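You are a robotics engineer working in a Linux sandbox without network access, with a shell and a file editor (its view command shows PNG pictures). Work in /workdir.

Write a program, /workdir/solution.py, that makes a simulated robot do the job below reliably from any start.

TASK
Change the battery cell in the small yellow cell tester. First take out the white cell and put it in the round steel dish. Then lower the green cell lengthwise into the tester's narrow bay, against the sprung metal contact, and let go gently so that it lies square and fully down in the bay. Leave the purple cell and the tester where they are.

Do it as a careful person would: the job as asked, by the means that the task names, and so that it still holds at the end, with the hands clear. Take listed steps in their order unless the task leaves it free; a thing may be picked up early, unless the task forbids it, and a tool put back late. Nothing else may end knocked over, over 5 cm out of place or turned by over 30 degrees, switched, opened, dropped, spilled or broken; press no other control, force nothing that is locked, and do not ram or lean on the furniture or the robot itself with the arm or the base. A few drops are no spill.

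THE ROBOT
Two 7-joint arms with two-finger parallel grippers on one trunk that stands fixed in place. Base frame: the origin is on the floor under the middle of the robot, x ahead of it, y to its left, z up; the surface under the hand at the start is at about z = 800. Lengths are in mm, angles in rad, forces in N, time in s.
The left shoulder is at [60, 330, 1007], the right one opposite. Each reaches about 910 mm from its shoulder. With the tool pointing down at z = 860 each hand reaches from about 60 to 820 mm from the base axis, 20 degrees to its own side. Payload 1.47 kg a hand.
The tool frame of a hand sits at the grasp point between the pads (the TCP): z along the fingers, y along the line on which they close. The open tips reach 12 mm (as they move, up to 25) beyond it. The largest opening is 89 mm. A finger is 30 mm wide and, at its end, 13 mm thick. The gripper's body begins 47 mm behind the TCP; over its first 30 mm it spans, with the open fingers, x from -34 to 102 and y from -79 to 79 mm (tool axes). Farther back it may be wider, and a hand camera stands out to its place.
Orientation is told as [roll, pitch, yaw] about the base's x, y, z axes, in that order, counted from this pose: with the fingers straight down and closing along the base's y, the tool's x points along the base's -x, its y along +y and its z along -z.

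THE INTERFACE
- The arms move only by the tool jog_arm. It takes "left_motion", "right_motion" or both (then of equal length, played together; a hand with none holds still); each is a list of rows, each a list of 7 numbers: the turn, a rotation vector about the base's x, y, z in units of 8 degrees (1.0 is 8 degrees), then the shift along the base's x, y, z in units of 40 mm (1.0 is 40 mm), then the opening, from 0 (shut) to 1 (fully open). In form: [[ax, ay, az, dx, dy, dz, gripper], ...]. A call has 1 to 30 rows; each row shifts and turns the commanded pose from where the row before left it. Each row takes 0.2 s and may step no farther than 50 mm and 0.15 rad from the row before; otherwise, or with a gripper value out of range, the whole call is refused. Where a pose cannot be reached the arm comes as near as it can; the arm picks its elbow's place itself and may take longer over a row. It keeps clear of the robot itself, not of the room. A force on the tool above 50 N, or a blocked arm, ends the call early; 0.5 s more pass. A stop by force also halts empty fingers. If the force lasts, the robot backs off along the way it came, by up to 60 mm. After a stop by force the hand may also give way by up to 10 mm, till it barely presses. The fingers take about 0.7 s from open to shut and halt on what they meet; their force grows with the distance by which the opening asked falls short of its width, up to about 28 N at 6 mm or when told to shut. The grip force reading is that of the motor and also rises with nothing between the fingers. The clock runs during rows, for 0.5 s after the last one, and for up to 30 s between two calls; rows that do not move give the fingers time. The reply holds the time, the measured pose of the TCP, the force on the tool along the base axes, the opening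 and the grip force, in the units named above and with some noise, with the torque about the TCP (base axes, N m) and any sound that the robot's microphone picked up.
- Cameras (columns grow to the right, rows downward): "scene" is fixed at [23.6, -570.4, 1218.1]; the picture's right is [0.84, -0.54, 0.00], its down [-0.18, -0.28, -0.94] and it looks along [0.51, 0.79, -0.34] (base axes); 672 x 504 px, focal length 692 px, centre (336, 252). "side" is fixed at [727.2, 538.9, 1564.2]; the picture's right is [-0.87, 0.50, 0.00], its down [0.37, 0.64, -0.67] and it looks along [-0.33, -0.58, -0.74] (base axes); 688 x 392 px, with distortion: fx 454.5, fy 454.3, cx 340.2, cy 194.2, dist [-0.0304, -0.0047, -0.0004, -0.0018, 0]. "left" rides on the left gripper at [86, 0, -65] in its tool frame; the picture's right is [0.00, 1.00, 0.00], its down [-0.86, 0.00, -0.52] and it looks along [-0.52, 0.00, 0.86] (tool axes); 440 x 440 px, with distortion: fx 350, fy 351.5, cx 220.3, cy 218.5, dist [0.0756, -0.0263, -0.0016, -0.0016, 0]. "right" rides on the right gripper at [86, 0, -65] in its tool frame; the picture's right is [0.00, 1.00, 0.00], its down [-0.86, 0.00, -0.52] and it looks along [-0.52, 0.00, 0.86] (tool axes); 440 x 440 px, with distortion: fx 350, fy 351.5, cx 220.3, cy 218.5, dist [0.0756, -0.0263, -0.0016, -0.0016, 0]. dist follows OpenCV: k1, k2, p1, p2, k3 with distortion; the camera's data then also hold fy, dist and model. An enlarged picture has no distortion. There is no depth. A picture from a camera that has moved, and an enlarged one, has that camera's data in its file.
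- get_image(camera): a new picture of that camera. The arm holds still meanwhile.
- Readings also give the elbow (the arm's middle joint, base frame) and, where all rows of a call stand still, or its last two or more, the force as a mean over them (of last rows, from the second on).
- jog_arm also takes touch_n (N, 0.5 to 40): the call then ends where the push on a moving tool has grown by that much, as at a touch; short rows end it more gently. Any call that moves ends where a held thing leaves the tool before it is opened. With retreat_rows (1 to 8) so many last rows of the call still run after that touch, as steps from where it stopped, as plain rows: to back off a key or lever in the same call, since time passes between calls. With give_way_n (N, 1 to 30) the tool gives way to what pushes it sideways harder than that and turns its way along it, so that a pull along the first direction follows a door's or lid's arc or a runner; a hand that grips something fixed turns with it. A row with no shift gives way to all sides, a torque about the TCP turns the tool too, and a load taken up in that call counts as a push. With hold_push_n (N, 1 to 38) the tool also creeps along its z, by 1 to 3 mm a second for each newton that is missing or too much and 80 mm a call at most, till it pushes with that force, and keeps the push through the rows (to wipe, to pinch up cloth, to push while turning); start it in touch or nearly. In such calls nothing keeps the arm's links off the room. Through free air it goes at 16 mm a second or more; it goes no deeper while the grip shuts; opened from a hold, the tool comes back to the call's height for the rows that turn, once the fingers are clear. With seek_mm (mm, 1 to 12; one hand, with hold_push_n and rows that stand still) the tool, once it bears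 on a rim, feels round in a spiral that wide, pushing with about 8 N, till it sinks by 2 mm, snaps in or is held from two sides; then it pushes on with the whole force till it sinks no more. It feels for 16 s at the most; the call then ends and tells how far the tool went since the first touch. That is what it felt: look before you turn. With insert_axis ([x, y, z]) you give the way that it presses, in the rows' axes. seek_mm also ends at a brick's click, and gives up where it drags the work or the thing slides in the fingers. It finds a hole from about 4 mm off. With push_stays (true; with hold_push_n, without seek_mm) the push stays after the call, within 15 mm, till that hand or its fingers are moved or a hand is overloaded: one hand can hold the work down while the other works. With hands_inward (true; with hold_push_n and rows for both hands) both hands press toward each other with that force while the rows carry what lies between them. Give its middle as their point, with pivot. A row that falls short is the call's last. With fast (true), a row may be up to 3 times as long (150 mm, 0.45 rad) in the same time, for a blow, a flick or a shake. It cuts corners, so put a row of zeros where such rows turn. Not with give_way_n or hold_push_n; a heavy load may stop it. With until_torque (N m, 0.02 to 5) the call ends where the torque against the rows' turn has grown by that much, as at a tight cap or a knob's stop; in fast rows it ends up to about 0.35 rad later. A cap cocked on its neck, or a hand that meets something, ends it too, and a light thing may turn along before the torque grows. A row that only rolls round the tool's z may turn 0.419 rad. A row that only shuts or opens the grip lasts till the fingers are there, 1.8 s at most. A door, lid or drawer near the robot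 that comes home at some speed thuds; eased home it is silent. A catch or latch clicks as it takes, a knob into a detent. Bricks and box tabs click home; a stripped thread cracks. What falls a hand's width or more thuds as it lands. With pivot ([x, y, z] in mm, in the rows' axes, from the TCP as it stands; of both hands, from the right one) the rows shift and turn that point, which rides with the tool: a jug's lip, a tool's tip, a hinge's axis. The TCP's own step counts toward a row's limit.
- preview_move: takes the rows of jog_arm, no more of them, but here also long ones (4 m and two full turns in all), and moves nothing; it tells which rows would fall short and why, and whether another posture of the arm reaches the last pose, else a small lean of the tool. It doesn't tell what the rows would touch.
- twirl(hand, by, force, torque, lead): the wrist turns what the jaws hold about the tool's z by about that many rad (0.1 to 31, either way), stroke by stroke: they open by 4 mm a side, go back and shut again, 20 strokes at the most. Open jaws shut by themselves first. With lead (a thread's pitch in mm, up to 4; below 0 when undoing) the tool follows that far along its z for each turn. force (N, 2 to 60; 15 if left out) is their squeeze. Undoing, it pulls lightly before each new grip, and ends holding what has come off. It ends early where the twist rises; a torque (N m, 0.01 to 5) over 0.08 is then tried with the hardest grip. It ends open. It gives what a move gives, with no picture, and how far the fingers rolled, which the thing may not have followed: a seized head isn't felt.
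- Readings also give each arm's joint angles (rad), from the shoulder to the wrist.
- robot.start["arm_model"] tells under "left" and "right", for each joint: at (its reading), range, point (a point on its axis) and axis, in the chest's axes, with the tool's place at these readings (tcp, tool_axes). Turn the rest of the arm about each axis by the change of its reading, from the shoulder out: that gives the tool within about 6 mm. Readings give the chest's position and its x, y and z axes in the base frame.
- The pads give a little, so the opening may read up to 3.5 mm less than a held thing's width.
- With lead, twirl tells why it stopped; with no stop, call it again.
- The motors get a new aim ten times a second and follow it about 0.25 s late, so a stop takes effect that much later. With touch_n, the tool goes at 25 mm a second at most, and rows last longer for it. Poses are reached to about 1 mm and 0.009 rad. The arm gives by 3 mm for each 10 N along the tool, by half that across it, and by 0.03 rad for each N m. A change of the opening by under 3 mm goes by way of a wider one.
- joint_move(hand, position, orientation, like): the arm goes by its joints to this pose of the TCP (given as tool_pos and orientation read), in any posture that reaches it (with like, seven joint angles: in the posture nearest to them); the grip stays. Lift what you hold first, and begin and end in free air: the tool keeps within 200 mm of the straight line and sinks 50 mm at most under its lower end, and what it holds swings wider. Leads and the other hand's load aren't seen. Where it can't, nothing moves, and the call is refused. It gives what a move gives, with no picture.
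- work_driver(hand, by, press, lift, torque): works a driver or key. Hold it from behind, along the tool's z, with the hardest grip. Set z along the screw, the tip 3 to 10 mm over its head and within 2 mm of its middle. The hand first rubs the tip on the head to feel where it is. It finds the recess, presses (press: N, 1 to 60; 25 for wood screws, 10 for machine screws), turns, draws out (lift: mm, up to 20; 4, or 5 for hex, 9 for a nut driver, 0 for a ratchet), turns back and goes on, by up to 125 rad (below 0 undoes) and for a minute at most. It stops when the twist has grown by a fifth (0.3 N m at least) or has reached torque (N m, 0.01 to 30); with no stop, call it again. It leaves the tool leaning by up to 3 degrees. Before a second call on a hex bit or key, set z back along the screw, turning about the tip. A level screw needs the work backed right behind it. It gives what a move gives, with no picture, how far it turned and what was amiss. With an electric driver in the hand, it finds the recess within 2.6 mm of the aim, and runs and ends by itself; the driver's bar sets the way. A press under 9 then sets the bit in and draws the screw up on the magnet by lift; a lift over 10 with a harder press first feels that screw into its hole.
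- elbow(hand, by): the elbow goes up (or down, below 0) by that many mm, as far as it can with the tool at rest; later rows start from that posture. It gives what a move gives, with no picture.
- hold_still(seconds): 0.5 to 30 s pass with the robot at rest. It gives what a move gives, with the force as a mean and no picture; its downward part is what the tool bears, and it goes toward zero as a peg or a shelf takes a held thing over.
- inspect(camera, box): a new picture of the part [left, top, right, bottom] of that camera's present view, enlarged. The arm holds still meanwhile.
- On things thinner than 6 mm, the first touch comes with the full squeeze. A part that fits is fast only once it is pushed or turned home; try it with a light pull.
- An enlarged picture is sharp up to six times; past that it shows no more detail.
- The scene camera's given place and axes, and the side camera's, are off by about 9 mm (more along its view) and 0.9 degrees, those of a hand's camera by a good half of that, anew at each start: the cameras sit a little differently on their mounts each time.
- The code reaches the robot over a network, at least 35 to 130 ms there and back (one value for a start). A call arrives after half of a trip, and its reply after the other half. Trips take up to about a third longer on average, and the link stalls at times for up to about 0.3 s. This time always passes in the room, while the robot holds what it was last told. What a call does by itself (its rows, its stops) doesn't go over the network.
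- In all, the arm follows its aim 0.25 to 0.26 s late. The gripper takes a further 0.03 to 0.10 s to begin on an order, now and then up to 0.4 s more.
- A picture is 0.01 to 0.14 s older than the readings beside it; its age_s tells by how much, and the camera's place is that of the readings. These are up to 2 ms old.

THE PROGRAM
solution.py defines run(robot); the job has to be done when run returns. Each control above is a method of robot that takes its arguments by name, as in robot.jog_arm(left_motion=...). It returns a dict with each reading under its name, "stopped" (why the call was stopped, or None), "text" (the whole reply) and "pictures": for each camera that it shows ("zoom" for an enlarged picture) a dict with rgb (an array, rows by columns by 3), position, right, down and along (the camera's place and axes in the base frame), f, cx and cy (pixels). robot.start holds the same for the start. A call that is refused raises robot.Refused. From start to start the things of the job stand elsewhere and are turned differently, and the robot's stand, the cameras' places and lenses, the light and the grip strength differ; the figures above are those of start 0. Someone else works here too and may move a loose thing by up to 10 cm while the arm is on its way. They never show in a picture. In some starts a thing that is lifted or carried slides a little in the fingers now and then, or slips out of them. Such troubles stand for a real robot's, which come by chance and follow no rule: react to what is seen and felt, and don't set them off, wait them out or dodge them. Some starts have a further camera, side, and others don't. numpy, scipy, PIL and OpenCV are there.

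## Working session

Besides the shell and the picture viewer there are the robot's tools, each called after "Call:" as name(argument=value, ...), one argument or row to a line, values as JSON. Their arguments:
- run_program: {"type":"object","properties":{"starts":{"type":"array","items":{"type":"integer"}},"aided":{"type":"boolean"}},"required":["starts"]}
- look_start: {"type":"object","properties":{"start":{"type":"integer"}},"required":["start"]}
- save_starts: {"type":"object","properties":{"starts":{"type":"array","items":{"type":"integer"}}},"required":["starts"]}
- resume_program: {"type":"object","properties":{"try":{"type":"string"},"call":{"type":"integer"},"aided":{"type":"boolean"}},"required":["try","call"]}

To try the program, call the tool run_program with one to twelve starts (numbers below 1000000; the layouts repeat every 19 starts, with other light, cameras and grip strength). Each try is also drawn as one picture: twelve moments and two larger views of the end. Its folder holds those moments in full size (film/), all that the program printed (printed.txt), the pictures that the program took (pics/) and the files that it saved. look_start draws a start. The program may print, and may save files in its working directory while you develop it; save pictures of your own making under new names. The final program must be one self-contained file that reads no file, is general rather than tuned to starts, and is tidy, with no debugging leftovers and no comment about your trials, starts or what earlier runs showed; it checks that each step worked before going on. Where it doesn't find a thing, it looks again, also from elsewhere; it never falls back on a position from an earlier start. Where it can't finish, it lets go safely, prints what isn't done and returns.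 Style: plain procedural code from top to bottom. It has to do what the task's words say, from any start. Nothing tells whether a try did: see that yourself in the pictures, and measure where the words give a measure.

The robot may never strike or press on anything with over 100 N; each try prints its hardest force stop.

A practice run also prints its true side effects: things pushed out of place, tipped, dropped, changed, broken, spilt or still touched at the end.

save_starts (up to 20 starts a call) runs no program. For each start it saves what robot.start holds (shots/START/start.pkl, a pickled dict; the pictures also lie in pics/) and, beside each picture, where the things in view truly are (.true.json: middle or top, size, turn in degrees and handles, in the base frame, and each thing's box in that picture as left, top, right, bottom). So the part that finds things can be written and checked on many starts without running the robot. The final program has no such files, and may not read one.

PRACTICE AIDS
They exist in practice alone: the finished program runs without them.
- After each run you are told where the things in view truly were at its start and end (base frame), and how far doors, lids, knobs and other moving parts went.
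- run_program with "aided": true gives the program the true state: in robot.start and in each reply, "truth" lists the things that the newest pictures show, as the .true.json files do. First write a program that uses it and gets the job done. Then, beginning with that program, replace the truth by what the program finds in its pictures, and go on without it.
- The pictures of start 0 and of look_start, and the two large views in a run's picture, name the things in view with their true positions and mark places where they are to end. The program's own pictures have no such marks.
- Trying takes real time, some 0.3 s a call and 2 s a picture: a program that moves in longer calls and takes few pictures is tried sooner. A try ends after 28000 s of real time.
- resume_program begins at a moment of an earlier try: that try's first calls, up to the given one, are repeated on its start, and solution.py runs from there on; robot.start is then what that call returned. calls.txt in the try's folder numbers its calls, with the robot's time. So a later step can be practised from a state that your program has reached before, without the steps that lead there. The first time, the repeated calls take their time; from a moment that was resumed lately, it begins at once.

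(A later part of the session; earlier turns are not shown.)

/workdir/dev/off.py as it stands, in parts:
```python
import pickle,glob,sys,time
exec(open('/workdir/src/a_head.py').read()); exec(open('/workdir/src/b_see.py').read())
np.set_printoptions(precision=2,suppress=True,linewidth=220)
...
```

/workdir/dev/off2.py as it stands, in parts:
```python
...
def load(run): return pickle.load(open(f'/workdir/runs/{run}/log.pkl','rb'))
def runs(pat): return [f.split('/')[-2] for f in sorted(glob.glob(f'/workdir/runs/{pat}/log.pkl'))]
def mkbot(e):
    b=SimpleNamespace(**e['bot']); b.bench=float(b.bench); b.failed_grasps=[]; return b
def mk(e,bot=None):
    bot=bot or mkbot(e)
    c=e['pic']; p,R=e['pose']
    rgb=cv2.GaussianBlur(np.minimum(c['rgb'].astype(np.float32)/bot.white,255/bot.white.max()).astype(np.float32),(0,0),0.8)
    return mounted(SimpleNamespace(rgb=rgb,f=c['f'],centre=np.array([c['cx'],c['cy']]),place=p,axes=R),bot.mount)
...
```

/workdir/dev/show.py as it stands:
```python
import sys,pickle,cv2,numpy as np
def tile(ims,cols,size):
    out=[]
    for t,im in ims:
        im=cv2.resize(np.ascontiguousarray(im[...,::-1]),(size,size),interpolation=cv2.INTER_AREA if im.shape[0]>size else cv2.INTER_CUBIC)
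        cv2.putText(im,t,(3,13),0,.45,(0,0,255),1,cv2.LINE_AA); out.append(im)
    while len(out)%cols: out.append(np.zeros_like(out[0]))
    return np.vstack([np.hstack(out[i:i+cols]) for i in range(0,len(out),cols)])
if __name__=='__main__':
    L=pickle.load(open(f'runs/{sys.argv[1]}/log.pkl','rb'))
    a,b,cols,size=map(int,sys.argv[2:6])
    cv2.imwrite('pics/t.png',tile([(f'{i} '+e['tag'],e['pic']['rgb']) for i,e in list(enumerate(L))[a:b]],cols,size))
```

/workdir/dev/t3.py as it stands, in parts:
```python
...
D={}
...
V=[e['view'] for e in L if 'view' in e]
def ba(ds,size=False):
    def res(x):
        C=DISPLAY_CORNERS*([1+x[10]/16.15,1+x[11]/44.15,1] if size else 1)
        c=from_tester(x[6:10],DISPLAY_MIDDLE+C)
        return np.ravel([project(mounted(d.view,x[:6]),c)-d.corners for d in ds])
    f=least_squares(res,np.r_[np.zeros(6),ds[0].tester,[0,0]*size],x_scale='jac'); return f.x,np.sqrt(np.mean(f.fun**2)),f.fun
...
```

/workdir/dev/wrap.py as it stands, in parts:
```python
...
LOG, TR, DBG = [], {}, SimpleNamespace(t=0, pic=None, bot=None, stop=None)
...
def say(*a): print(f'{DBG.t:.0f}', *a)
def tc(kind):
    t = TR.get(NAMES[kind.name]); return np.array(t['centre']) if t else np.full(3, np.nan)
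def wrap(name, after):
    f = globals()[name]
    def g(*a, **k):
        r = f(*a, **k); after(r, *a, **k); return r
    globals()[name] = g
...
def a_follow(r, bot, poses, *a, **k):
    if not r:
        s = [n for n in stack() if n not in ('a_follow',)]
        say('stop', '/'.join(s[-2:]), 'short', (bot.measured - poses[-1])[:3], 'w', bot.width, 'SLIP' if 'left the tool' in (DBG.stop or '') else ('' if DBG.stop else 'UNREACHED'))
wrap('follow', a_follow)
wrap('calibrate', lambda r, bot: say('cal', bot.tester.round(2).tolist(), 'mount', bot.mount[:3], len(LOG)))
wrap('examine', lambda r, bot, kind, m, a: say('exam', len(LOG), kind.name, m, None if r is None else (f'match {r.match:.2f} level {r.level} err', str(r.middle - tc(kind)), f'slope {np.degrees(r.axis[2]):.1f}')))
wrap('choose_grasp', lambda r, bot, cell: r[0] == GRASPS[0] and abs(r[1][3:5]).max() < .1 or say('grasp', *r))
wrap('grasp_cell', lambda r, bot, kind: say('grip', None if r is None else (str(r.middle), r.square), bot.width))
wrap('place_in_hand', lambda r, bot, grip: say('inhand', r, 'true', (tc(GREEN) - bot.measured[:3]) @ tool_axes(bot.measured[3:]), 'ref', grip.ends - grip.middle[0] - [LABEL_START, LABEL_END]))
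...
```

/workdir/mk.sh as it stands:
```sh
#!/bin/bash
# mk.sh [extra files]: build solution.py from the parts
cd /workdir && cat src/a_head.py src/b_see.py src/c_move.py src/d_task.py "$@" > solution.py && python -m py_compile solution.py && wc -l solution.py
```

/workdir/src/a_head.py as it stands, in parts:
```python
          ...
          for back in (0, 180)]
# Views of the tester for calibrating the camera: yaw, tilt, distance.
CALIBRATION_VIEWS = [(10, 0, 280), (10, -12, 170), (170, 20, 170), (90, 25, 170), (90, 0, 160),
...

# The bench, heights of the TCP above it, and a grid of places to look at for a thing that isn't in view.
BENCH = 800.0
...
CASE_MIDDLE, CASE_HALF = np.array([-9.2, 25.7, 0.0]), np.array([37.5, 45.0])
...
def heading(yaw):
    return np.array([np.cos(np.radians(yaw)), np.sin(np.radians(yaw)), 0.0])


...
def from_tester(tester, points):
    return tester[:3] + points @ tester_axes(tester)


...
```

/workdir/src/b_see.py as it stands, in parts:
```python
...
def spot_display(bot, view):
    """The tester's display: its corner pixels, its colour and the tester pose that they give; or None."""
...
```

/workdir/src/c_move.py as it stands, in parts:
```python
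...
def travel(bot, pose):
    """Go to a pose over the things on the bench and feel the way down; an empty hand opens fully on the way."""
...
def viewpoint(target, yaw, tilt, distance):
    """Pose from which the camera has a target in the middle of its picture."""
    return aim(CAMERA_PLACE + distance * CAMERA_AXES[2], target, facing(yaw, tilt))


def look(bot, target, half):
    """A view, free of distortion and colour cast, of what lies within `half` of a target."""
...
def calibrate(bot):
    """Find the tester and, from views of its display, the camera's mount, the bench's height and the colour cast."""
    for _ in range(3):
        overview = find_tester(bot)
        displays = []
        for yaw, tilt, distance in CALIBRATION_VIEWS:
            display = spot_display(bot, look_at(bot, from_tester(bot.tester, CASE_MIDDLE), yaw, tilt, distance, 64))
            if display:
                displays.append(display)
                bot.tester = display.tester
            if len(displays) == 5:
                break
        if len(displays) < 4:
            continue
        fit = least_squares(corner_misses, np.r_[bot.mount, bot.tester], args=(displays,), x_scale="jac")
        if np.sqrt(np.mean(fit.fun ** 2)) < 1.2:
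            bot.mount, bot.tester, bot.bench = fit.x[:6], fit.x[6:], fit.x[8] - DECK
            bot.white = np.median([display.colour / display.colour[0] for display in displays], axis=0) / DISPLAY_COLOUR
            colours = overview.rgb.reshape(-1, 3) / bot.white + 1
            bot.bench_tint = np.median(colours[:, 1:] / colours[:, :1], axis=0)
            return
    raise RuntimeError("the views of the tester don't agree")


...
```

```bash
cd /workdir && cat >> dev/t3.py <<'EOF'
print('----')
for S in ([0,4,5,6,7,10,14,16],[4,5,6,7,10,14,15,16],[0,4,5,6,7,11,15,16],[0,4,5,6,7,10,12,15,16]):
    E=np.array([ba([d[V[v]] for v in S if V[v] in d])[0][6:10]-t for d,t in D.values()])
    print(S,'mean',E.mean(0),'sd',E.std(0),'max',abs(E).max(0))
EOF
python dev/t3.py | sed -n '/----/,$p'
python - <<'EOF'
s=open('/workdir/src/a_head.py').read()
a=s.index('# Views of the tester for'); b=s.index('# The bench, heights')
s=s[:a]+'''# Views of the tester for calibrating the camera: yaw, tilt, distance, and how far to its side the camera aims.
CALIBRATION_VIEWS = [(10, 0, 280, 0), (10, -25, 170, 0), (10, -18, 170, 50), (90, 0, 170, 55), (90, 0, 170, -55),
                     (90, 40, 170, 0), (170, 30, 170, 50), (170, 30, 170, -50)]

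'''+s[b:]
open('/workdir/src/a_head.py','w').write(s)
s=open('/workdir/src/c_move.py').read()
a=s.index('        for yaw, tilt, distance in CALIBRATION_VIEWS'); b=s.index('        fit = least_squares(corner_misses')
s=s[:a]+'''        for yaw, tilt, distance, aside in CALIBRATION_VIEWS:
            case = from_tester(bot.tester, CASE_MIDDLE)
            travel(bot, viewpoint(case + aside * heading(yaw + 90), yaw, tilt, distance))
            display = spot_display(bot, look(bot, case, 62))
            if display:
                displays.append(display)
                bot.tester = display.tester
        if len(displays) < 5:
            continue
'''+s[b:]
s=s.replace("np.sqrt(np.mean(fit.fun ** 2)) < 1.2","np.sqrt(np.mean(fit.fun ** 2)) < 1.5")
open('/workdir/src/c_move.py','w').write(s)
EOF
./mk.sh dev/wrap.py && python dev/mock.py
```

```text
----
[0, 4, 5, 6, 7, 10, 14, 16] mean [-0.04  0.01  0.1  -0.  ] sd [0.15 0.07 0.18 0.09] max [0.3  0.12 0.42 0.13]
[4, 5, 6, 7, 10, 14, 15, 16] mean [-0.05  0.    0.11 -0.02] sd [0.12 0.09 0.19 0.07] max [0.28 0.14 0.46 0.13]
[0, 4, 5, 6, 7, 11, 15, 16] mean [-0.07  0.02  0.13 -0.01] sd [0.12 0.08 0.19 0.06] max [0.26 0.11 0.32 0.1 ]
[0, 4, 5, 6, 7, 10, 12, 15, 16] mean [-0.06  0.01  0.08 -0.03] sd [0.12 0.07 0.12 0.07] max [0.28 0.11 0.31 0.14]
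931 solution.py
Not done: put the white cell in the dish; seat the green cell in the tester's bay (the tester wasn't found).
40 end 16
```

Call:
run_program(
  starts=[0,16,6],
  aided=true,
)

```text
start 0: the program ran to its end; ended at 178 s after 100 calls; force stops 0; side effects: none; picture: runs/015_start0/film.png
truly, at the start (base frame, mm): white battery cell middle [689.0, 171.0, 823.0], turned -90.0 degrees; dish top [360.0, -51.0, 814.0], turned 128.0 degrees; green battery cell middle [570.0, 121.0, 807.0], turned -24.0 degrees; tester bay top [669.0, 171.0, 816.0], turned -90.0 degrees; kitchen scale tare button middle [514.0, 385.0, 819.0], slid to -0.0 (shut 0.0, open 2.0); steel parts dish middle [360.0, -51.0, 821.0], turned 128.0 degrees; grey resin ball cup middle [620.0, 270.0, 806.0], turned -90.0 degrees; kitchen scale middle [600.0, 440.0, 809.0], turned -90.0 degrees; sprung contact middle [669.0, 195.0, 824.0], slid to -0.0 (shut 0.0, open 5.0); cell tester key middle [638.0, 142.0, 818.0], slid to -0.0 (shut 0.0, open 2.0); cell tester middle [660.0, 170.0, 814.0], turned -90.0 degrees; white resin ball cup middle [700.0, 280.0, 806.0], turned -90.0 degrees; lab beaker middle [710.0, -95.0, 847.0], turned -90.0 degrees; purple battery cell middle [659.0, 50.0, 807.0], turned -90.0 degrees; curing time dial middle [772.0, 315.0, 826.0], turned to 0.0 degrees (shut 0.0, open 180.0)
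truly, at the end (base frame, mm): white battery cell middle [360.0, -51.0, 821.0], turned -90.0 degrees; dish top [360.0, -51.0, 814.0], turned 128.0 degrees; green battery cell middle [669.0, 170.0, 823.0], turned -90.0 degrees; tester bay top [670.0, 172.0, 816.0], turned -90.0 degrees; steel parts dish middle [360.0, -51.0, 821.0], turned 128.0 degrees; cell tester key middle [639.0, 142.0, 818.0], slid to -0.0 (shut 0.0, open 2.0); purple battery cell middle [659.0, 50.0, 807.0], turned -90.0 degrees; cell tester middle [661.0, 170.0, 814.0], turned -90.0 degrees; sprung contact middle [670.0, 198.0, 824.0], slid to 2.4 (shut 0.0, open 5.0); lab beaker middle [710.0, -95.0, 847.0], turned -90.0 degrees; grey resin ball cup middle [620.0, 270.0, 806.0], turned -90.0 degrees; ultrasonic bath start key middle [818.0, 40.0, 867.0], slid to -0.0 (shut 0.0, open 2.0); white resin ball cup middle [700.0, 280.0, 806.0], turned -90.0 degrees; kitchen scale tare button middle [514.0, 385.0, 819.0], slid to -0.0 (shut 0.0, open 2.0)
truly, parts that move: kitchen scale tare button slides from 0 (shut) to 2 (open) mm: -0 at the start, -0 to -0 on the way, -0 at the end; sprung contact slides from 0 (shut) to 5 (open) mm: -0 at the start, -0 to 2.5 on the way, 2.4 at the end; cell tester key slides from 0 (shut) to 2 (open) mm: -0 at the start, -0 to -0 on the way, -0 at the end; curing time dial turns from 0 (shut) to 180 (open) degrees: 0 at the start, 0 to 0 on the way, 0 at the end; ultrasonic bath start key slides from 0 (shut) to 2 (open) mm: -0 at the start, -0 to -0 on the way, -0 at the end; curing box start key slides from 0 (shut) to 2 (open) mm: -0 at the start, -0 to -0 on the way, -0 at the end; curing box lid turns from 0 (shut) to 100 (open) degrees: -0 at the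 start, -0 to -0 on the way, -0 at the end; ultrasonic bath lid turns from 0 (shut) to 105 (open) degrees: 105 at the start, 105 to 105 on the way, 105 at the end
56 cal [669.22, 144.29, 816.08, -0.07] mount [-2.9  2.6 -0.2] 10
81 exam 15 white [689.5 171.4 823.1] ('match 1.00 level True err', '[-0.1  1.3  0.1]', 'slope 0.0')
92 grip ('[-0.2 -0.  22.2]', True) 14.0
106 stop set_down/lower short [-0.2  0.2  7.7] w 14.0 
129 exam 20 green [570.2 119.1 807.1] ('match 0.99 level True err', '[-0.  -0.2  0.1]', 'slope 0.0')
139 grip ('[ 0.2 -0.  22.2]', True) 14.1
147 inhand [ 0.1  0.  22.4] true [-0.4 -0.4 21.7] ref [-0.1 -0.2]
155 stop move_green_to_bay/lower_into_bay short [0.1 0.3 4.7] w 14.1 
173 seat [0.8 0.1 0.3] [-1.   0.1 -0.1] [669.9 144.7 816.1  -0.2]
Done: the white cell is in the dish and the green cell is seated in the bay.
178 end 27

start 16: the program ran to its end; ended at 206 s after 114 calls; force stops 0; side effects: none; picture: runs/015_start16/film.png
truly, at the start (base frame, mm): white battery cell middle [739.0, 121.0, 823.0], turned -90.0 degrees; dish top [523.0, -141.0, 814.0], turned 6.0 degrees; green battery cell middle [561.0, 105.0, 807.0], turned -47.0 degrees; tester bay top [719.0, 121.0, 816.0], turned -90.0 degrees; steel parts dish middle [523.0, -141.0, 821.0], turned 6.0 degrees; kitchen scale tare button middle [564.0, 335.0, 819.0], slid to -0.0 (shut 0.0, open 2.0); purple battery cell middle [709.0, 0.0, 807.0], turned -90.0 degrees; lab beaker middle [760.0, -145.0, 847.0], turned -90.0 degrees; cell tester key middle [688.0, 92.0, 818.0], slid to -0.0 (shut 0.0, open 2.0)
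truly, at the end (base frame, mm): white battery cell middle [523.0, -141.0, 821.0], turned -90.0 degrees; dish top [523.0, -141.0, 814.0], turned 6.0 degrees; green battery cell middle [720.0, 120.0, 823.0], turned -90.0 degrees; tester bay top [721.0, 121.0, 816.0], turned -90.0 degrees; steel parts dish middle [523.0, -141.0, 821.0], turned 6.0 degrees; cell tester key middle [690.0, 92.0, 818.0], slid to -0.0 (shut 0.0, open 2.0); purple battery cell middle [709.0, 0.0, 807.0], turned -90.0 degrees; cell tester middle [712.0, 120.0, 814.0], turned -90.0 degrees; sprung contact middle [721.0, 148.0, 824.0], slid to 2.4 (shut 0.0, open 5.0); grey resin ball cup middle [670.0, 220.0, 806.0], turned -90.0 degrees; kitchen scale tare button middle [564.0, 335.0, 819.0], slid to -0.0 (shut 0.0, open 2.0); lab beaker middle [760.0, -145.0, 847.0], turned -90.0 degrees; white resin ball cup middle [750.0, 230.0, 806.0], turned -90.0 degrees; ultrasonic bath start key middle [868.0, -10.0, 867.0], slid to -0.0 (shut 0.0, open 2.0)
truly, parts that move: kitchen scale tare button slides from 0 (shut) to 2 (open) mm: -0 at the start, -0 to -0 on the way, -0 at the end; cell tester key slides from 0 (shut) to 2 (open) mm: -0 at the start, -0 to -0 on the way, -0 at the end; sprung contact slides from 0 (shut) to 5 (open) mm: -0 at the start, -0 to 2.5 on the way, 2.4 at the end; ultrasonic bath start key slides from 0 (shut) to 2 (open) mm: -0 at the start, -0 to -0 on the way, -0 at the end; curing time dial turns from 0 (shut) to 180 (open) degrees: 0 at the start, 0 to 0 on the way, 0 at the end; curing box start key slides from 0 (shut) to 2 (open) mm: -0 at the start, -0 to -0 on the way, -0 at the end; curing box lid turns from 0 (shut) to 100 (open) degrees: -0 at the start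, -0 to -0 on the way, -0 at the end; ultrasonic bath lid turns from 0 (shut) to 105 (open) degrees: 105 at the start, 105 to 105 on the way, 105 at the end
56 cal [719.11, 94.24, 816.33, -0.05] mount [ 3.1 -1.9 -9.4] 10
80 exam 15 white [739.7 122.3 823.4] ('match 0.99 level True err', '[-0.1  0.9  0.4]', 'slope -0.0')
90 grip ('[ 0.2  0.  22.1]', True) 14.0
104 stop set_down/lower short [-0.1  0.6  7.4] w 14.0 
126 exam 20 green [560.2 104.  807.4] ('match 0.99 level True err', '[ 0.1 -0.2  0.4]', 'slope 0.0')
137 grip None 29.9
156 exam 23 green [583.9 201.8 807.4] ('match 0.97 level True err', '[-0.4 -0.   0.4]', 'slope -0.0')
168 grip ('[-0.5 -0.  22.4]', True) 13.8
176 inhand [-0.7  0.  22.7] true [-0.3 -0.6 22.6] ref [0.3 0.2]
183 stop move_green_to_bay/lower_into_bay short [ 1.  -0.1  5.1] w 13.6 
201 seat [0.8 0.4 0. ] [-0.5  0.4 -0.4] [720.5  94.4 816.3  -0.1]
Done: the white cell is in the dish and the green cell is seated in the bay.
206 end 30

start 6: the program ran to its end; ended at 188 s after 101 calls; force stops 0; side effects: none; picture: runs/015_start6/film.png
truly, at the start (base frame, mm): white battery cell middle [739.0, 221.0, 823.0], turned -90.0 degrees; dish top [528.0, -62.0, 814.0], turned -26.0 degrees; green battery cell middle [629.0, 185.0, 807.0], turned -170.0 degrees; tester bay top [719.0, 221.0, 816.0], turned -90.0 degrees; steel parts dish middle [528.0, -62.0, 821.0], turned -26.0 degrees; kitchen scale tare button middle [564.0, 435.0, 819.0], slid to -0.0 (shut 0.0, open 2.0); lab beaker middle [760.0, -45.0, 847.0], turned -90.0 degrees; purple battery cell middle [709.0, 100.0, 807.0], turned -90.0 degrees; grey resin ball cup middle [670.0, 320.0, 806.0], turned -90.0 degrees; kitchen scale middle [650.0,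 490.0, 809.0], turned -90.0 degrees; cell tester key middle [688.0, 192.0, 818.0], slid to -0.0 (shut 0.0, open 2.0); sprung contact middle [719.0, 245.0, 824.0], slid to -0.0 (shut 0.0, open 5.0); cell tester middle [710.0, 220.0, 814.0], turned -90.0 degrees
truly, at the end (base frame, mm): white battery cell middle [526.0, -63.0, 821.0], turned -90.0 degrees; dish top [528.0, -62.0, 814.0], turned -26.0 degrees; green battery cell middle [719.0, 221.0, 823.0], turned -90.0 degrees; tester bay top [720.0, 222.0, 816.0], turned -90.0 degrees; steel parts dish middle [528.0, -62.0, 821.0], turned -26.0 degrees; purple battery cell middle [709.0, 100.0, 807.0], turned -90.0 degrees; cell tester key middle [689.0, 193.0, 818.0], slid to -0.0 (shut 0.0, open 2.0); lab beaker middle [760.0, -45.0, 847.0], turned -90.0 degrees; cell tester middle [711.0, 221.0, 814.0], turned -90.0 degrees; sprung contact middle [720.0, 249.0, 824.0], slid to 2.3 (shut 0.0, open 5.0); grey resin ball cup middle [670.0, 320.0, 806.0], turned -90.0 degrees; ultrasonic bath start key middle [868.0, 90.0, 867.0], slid to -0.0 (shut 0.0, open 2.0)
truly, parts that move: kitchen scale tare button slides from 0 (shut) to 2 (open) mm: -0 at the start, -0 to -0 on the way, -0 at the end; cell tester key slides from 0 (shut) to 2 (open) mm: -0 at the start, -0 to -0 on the way, -0 at the end; sprung contact slides from 0 (shut) to 5 (open) mm: -0 at the start, -0 to 2.4 on the way, 2.3 at the end; ultrasonic bath start key slides from 0 (shut) to 2 (open) mm: -0 at the start, -0 to -0 on the way, -0 at the end; curing time dial turns from 0 (shut) to 180 (open) degrees: 0 at the start, 0 to 0 on the way, 0 at the end; curing box start key slides from 0 (shut) to 2 (open) mm: -0 at the start, -0 to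 -0 on the way, -0 at the end; curing box lid turns from 0 (shut) to 100 (open) degrees: -0 at the start, -0 to -0 on the way, -0 at the end; ultrasonic bath lid turns from 0 (shut) to 105 (open) degrees: 105 at the start, 105 to 105 on the way, 105 at the end
64 cal [719.12, 194.22, 816.14, -0.14] mount [  5.5   7.4 -10.1] 10
88 exam 15 white [739.7 221.4 823.2] ('match 1.00 level True err', '[-0.   1.2  0.2]', 'slope 0.0')
98 grip ('[ 0.7  0.  22.2]', True) 14.0
112 stop set_down/lower short [-0.2  0.   7.2] w 14.0 
138 exam 21 green [630.5 184.1 807.2] ('match 1.00 level True err', '[-0.  -0.   0.2]', 'slope -0.0')
148 grip ('[-0.6 -0.  22.8]', True) 14.1
157 inhand [-0.7  0.  22.9] true [-1.1 -0.1 22.4] ref [-0.4 -0.4]
164 stop move_green_to_bay/lower_into_bay short [0.2 0.7 4.4] w 14.1 
183 seat [0.6 0.7 0.3] [-0.9  0.6 -0.2] [719.8 195.2 816.1  -0.2]
Done: the white cell is in the dish and the green cell is seated in the bay.
188 end 28
```

```bash
cd /workdir && cat > dev/t4.py <<'EOF'
exec(open('/workdir/dev/off2.py').read())
for r in runs(sys.argv[1]):
    L=load(r); print(r)
    for i,e in enumerate(L):
        if e['tag'] in ('find_cell','measure_tester','seat_error'):
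            b=mkbot(e); d=spot_display(b,mk(e))
            if d: print('  ',i,e['tag'],d.tester,e['truth'].get('cell tester',{}).get('centre'))
EOF
python dev/t4.py '015*'; python dev/show.py 015_start16 10 30 7 250
```

```text
015_start0
   12 find_cell [668.71 143.62 816.08  -0.14] [660.0, 170.0, 814.0]
   21 measure_tester [668.97 144.06 816.08  -0.12] [660.0, 170.0, 814.0]
   23 measure_tester [669.91 144.74 816.08  -0.18] [661.0, 170.0, 814.0]
   24 seat_error [669.99 144.41 816.08  -0.21] [661.0, 170.0, 814.0]
   25 seat_error [669.9  144.43 816.08  -0.1 ] [661.0, 170.0, 814.0]
   26 seat_error [670.21 144.68 816.08  -0.13] [661.0, 170.0, 814.0]
015_start16
   12 find_cell [719.08  94.59 816.33   0.13] [710.0, 120.0, 814.0]
   17 find_cell [718.96  93.98 816.33   0.04] [710.0, 120.0, 814.0]
   20 find_cell [718.79  93.74 816.33   0.11] [710.0, 120.0, 814.0]
   24 measure_tester [718.95  94.31 816.33  -0.  ] [710.0, 120.0, 814.0]
   26 measure_tester [720.5   94.37 816.33  -0.09] [712.0, 120.0, 814.0]
   27 seat_error [720.54  94.5  816.33  -0.04] [712.0, 120.0, 814.0]
   28 seat_error [720.49  94.63 816.33  -0.05] [712.0, 120.0, 814.0]
015_start6
   12 find_cell [718.85 193.63 816.14  -0.11] [710.0, 220.0, 814.0]
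   22 measure_tester [719.14 194.48 816.14  -0.18] [710.0, 220.0, 814.0]
   24 measure_tester [719.81 195.17 816.14  -0.19] [711.0, 221.0, 814.0]
   25 seat_error [719.86 195.41 816.14  -0.28] [711.0, 221.0, 814.0]
   26 seat_error [719.73 195.36 816.14  -0.11] [711.0, 221.0, 814.0]
   27 seat_error [719.33 195.48 816.14  -0.21] [711.0, 221.0, 814.0]
```

View /workdir/pics/t.png

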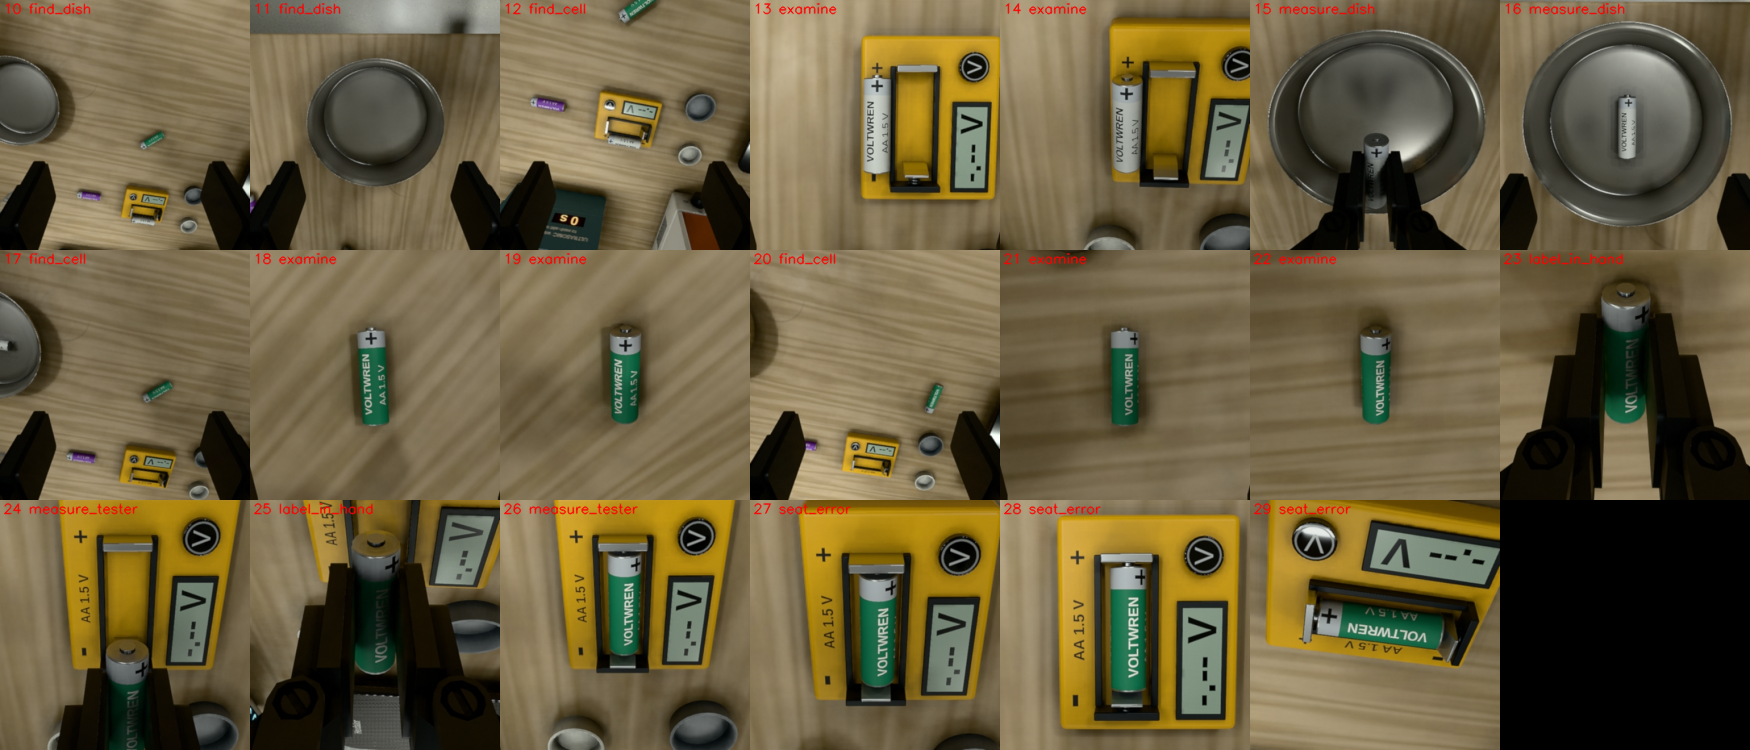

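```bash
cd /workdir && python - <<'EOF'
s=open('dev/wrap.py').read()
s=s.replace("""        say('stop', '/'.join(s[-2:])""","""        if s[-2:] in (['set_down', 'lower'], ['move_green_to_bay', 'lower_into_bay']) and 'as much as was asked' in (DBG.stop or '') and 3.5 < (bot.measured - poses[-1])[2] < 9: return
        say('stop', '/'.join(s[-3:])""")
s=s.replace("""wrap('calibrate', lambda r, bot: say('cal', bot.tester.round(2).tolist(), 'mount', bot.mount[:3], len(LOG)))""","""wrap('calibrate', lambda r, bot: say('cal', bot.tester.round(1).tolist(), len(LOG)))""")
s=s.replace("""wrap('examine', lambda r, bot, kind, m, a: say(""","""wrap('examine', lambda r, bot, kind, m, a: (r and r.level and r.match > .85 and not np.abs(r.middle - tc(kind)).max() > 1.5) or say(""")
s=s.replace("""wrap('grasp_cell', lambda r, bot, kind: say(""","""wrap('grasp_cell', lambda r, bot, kind: (r and r.square) or say(""")
open('dev/wrap.py','w').write(s)
EOF
./mk.sh dev/wrap.py && python dev/mock.py
```

```text
932 solution.py
Not done: put the white cell in the dish; seat the green cell in the tester's bay (the tester wasn't found).
40 end 16
```

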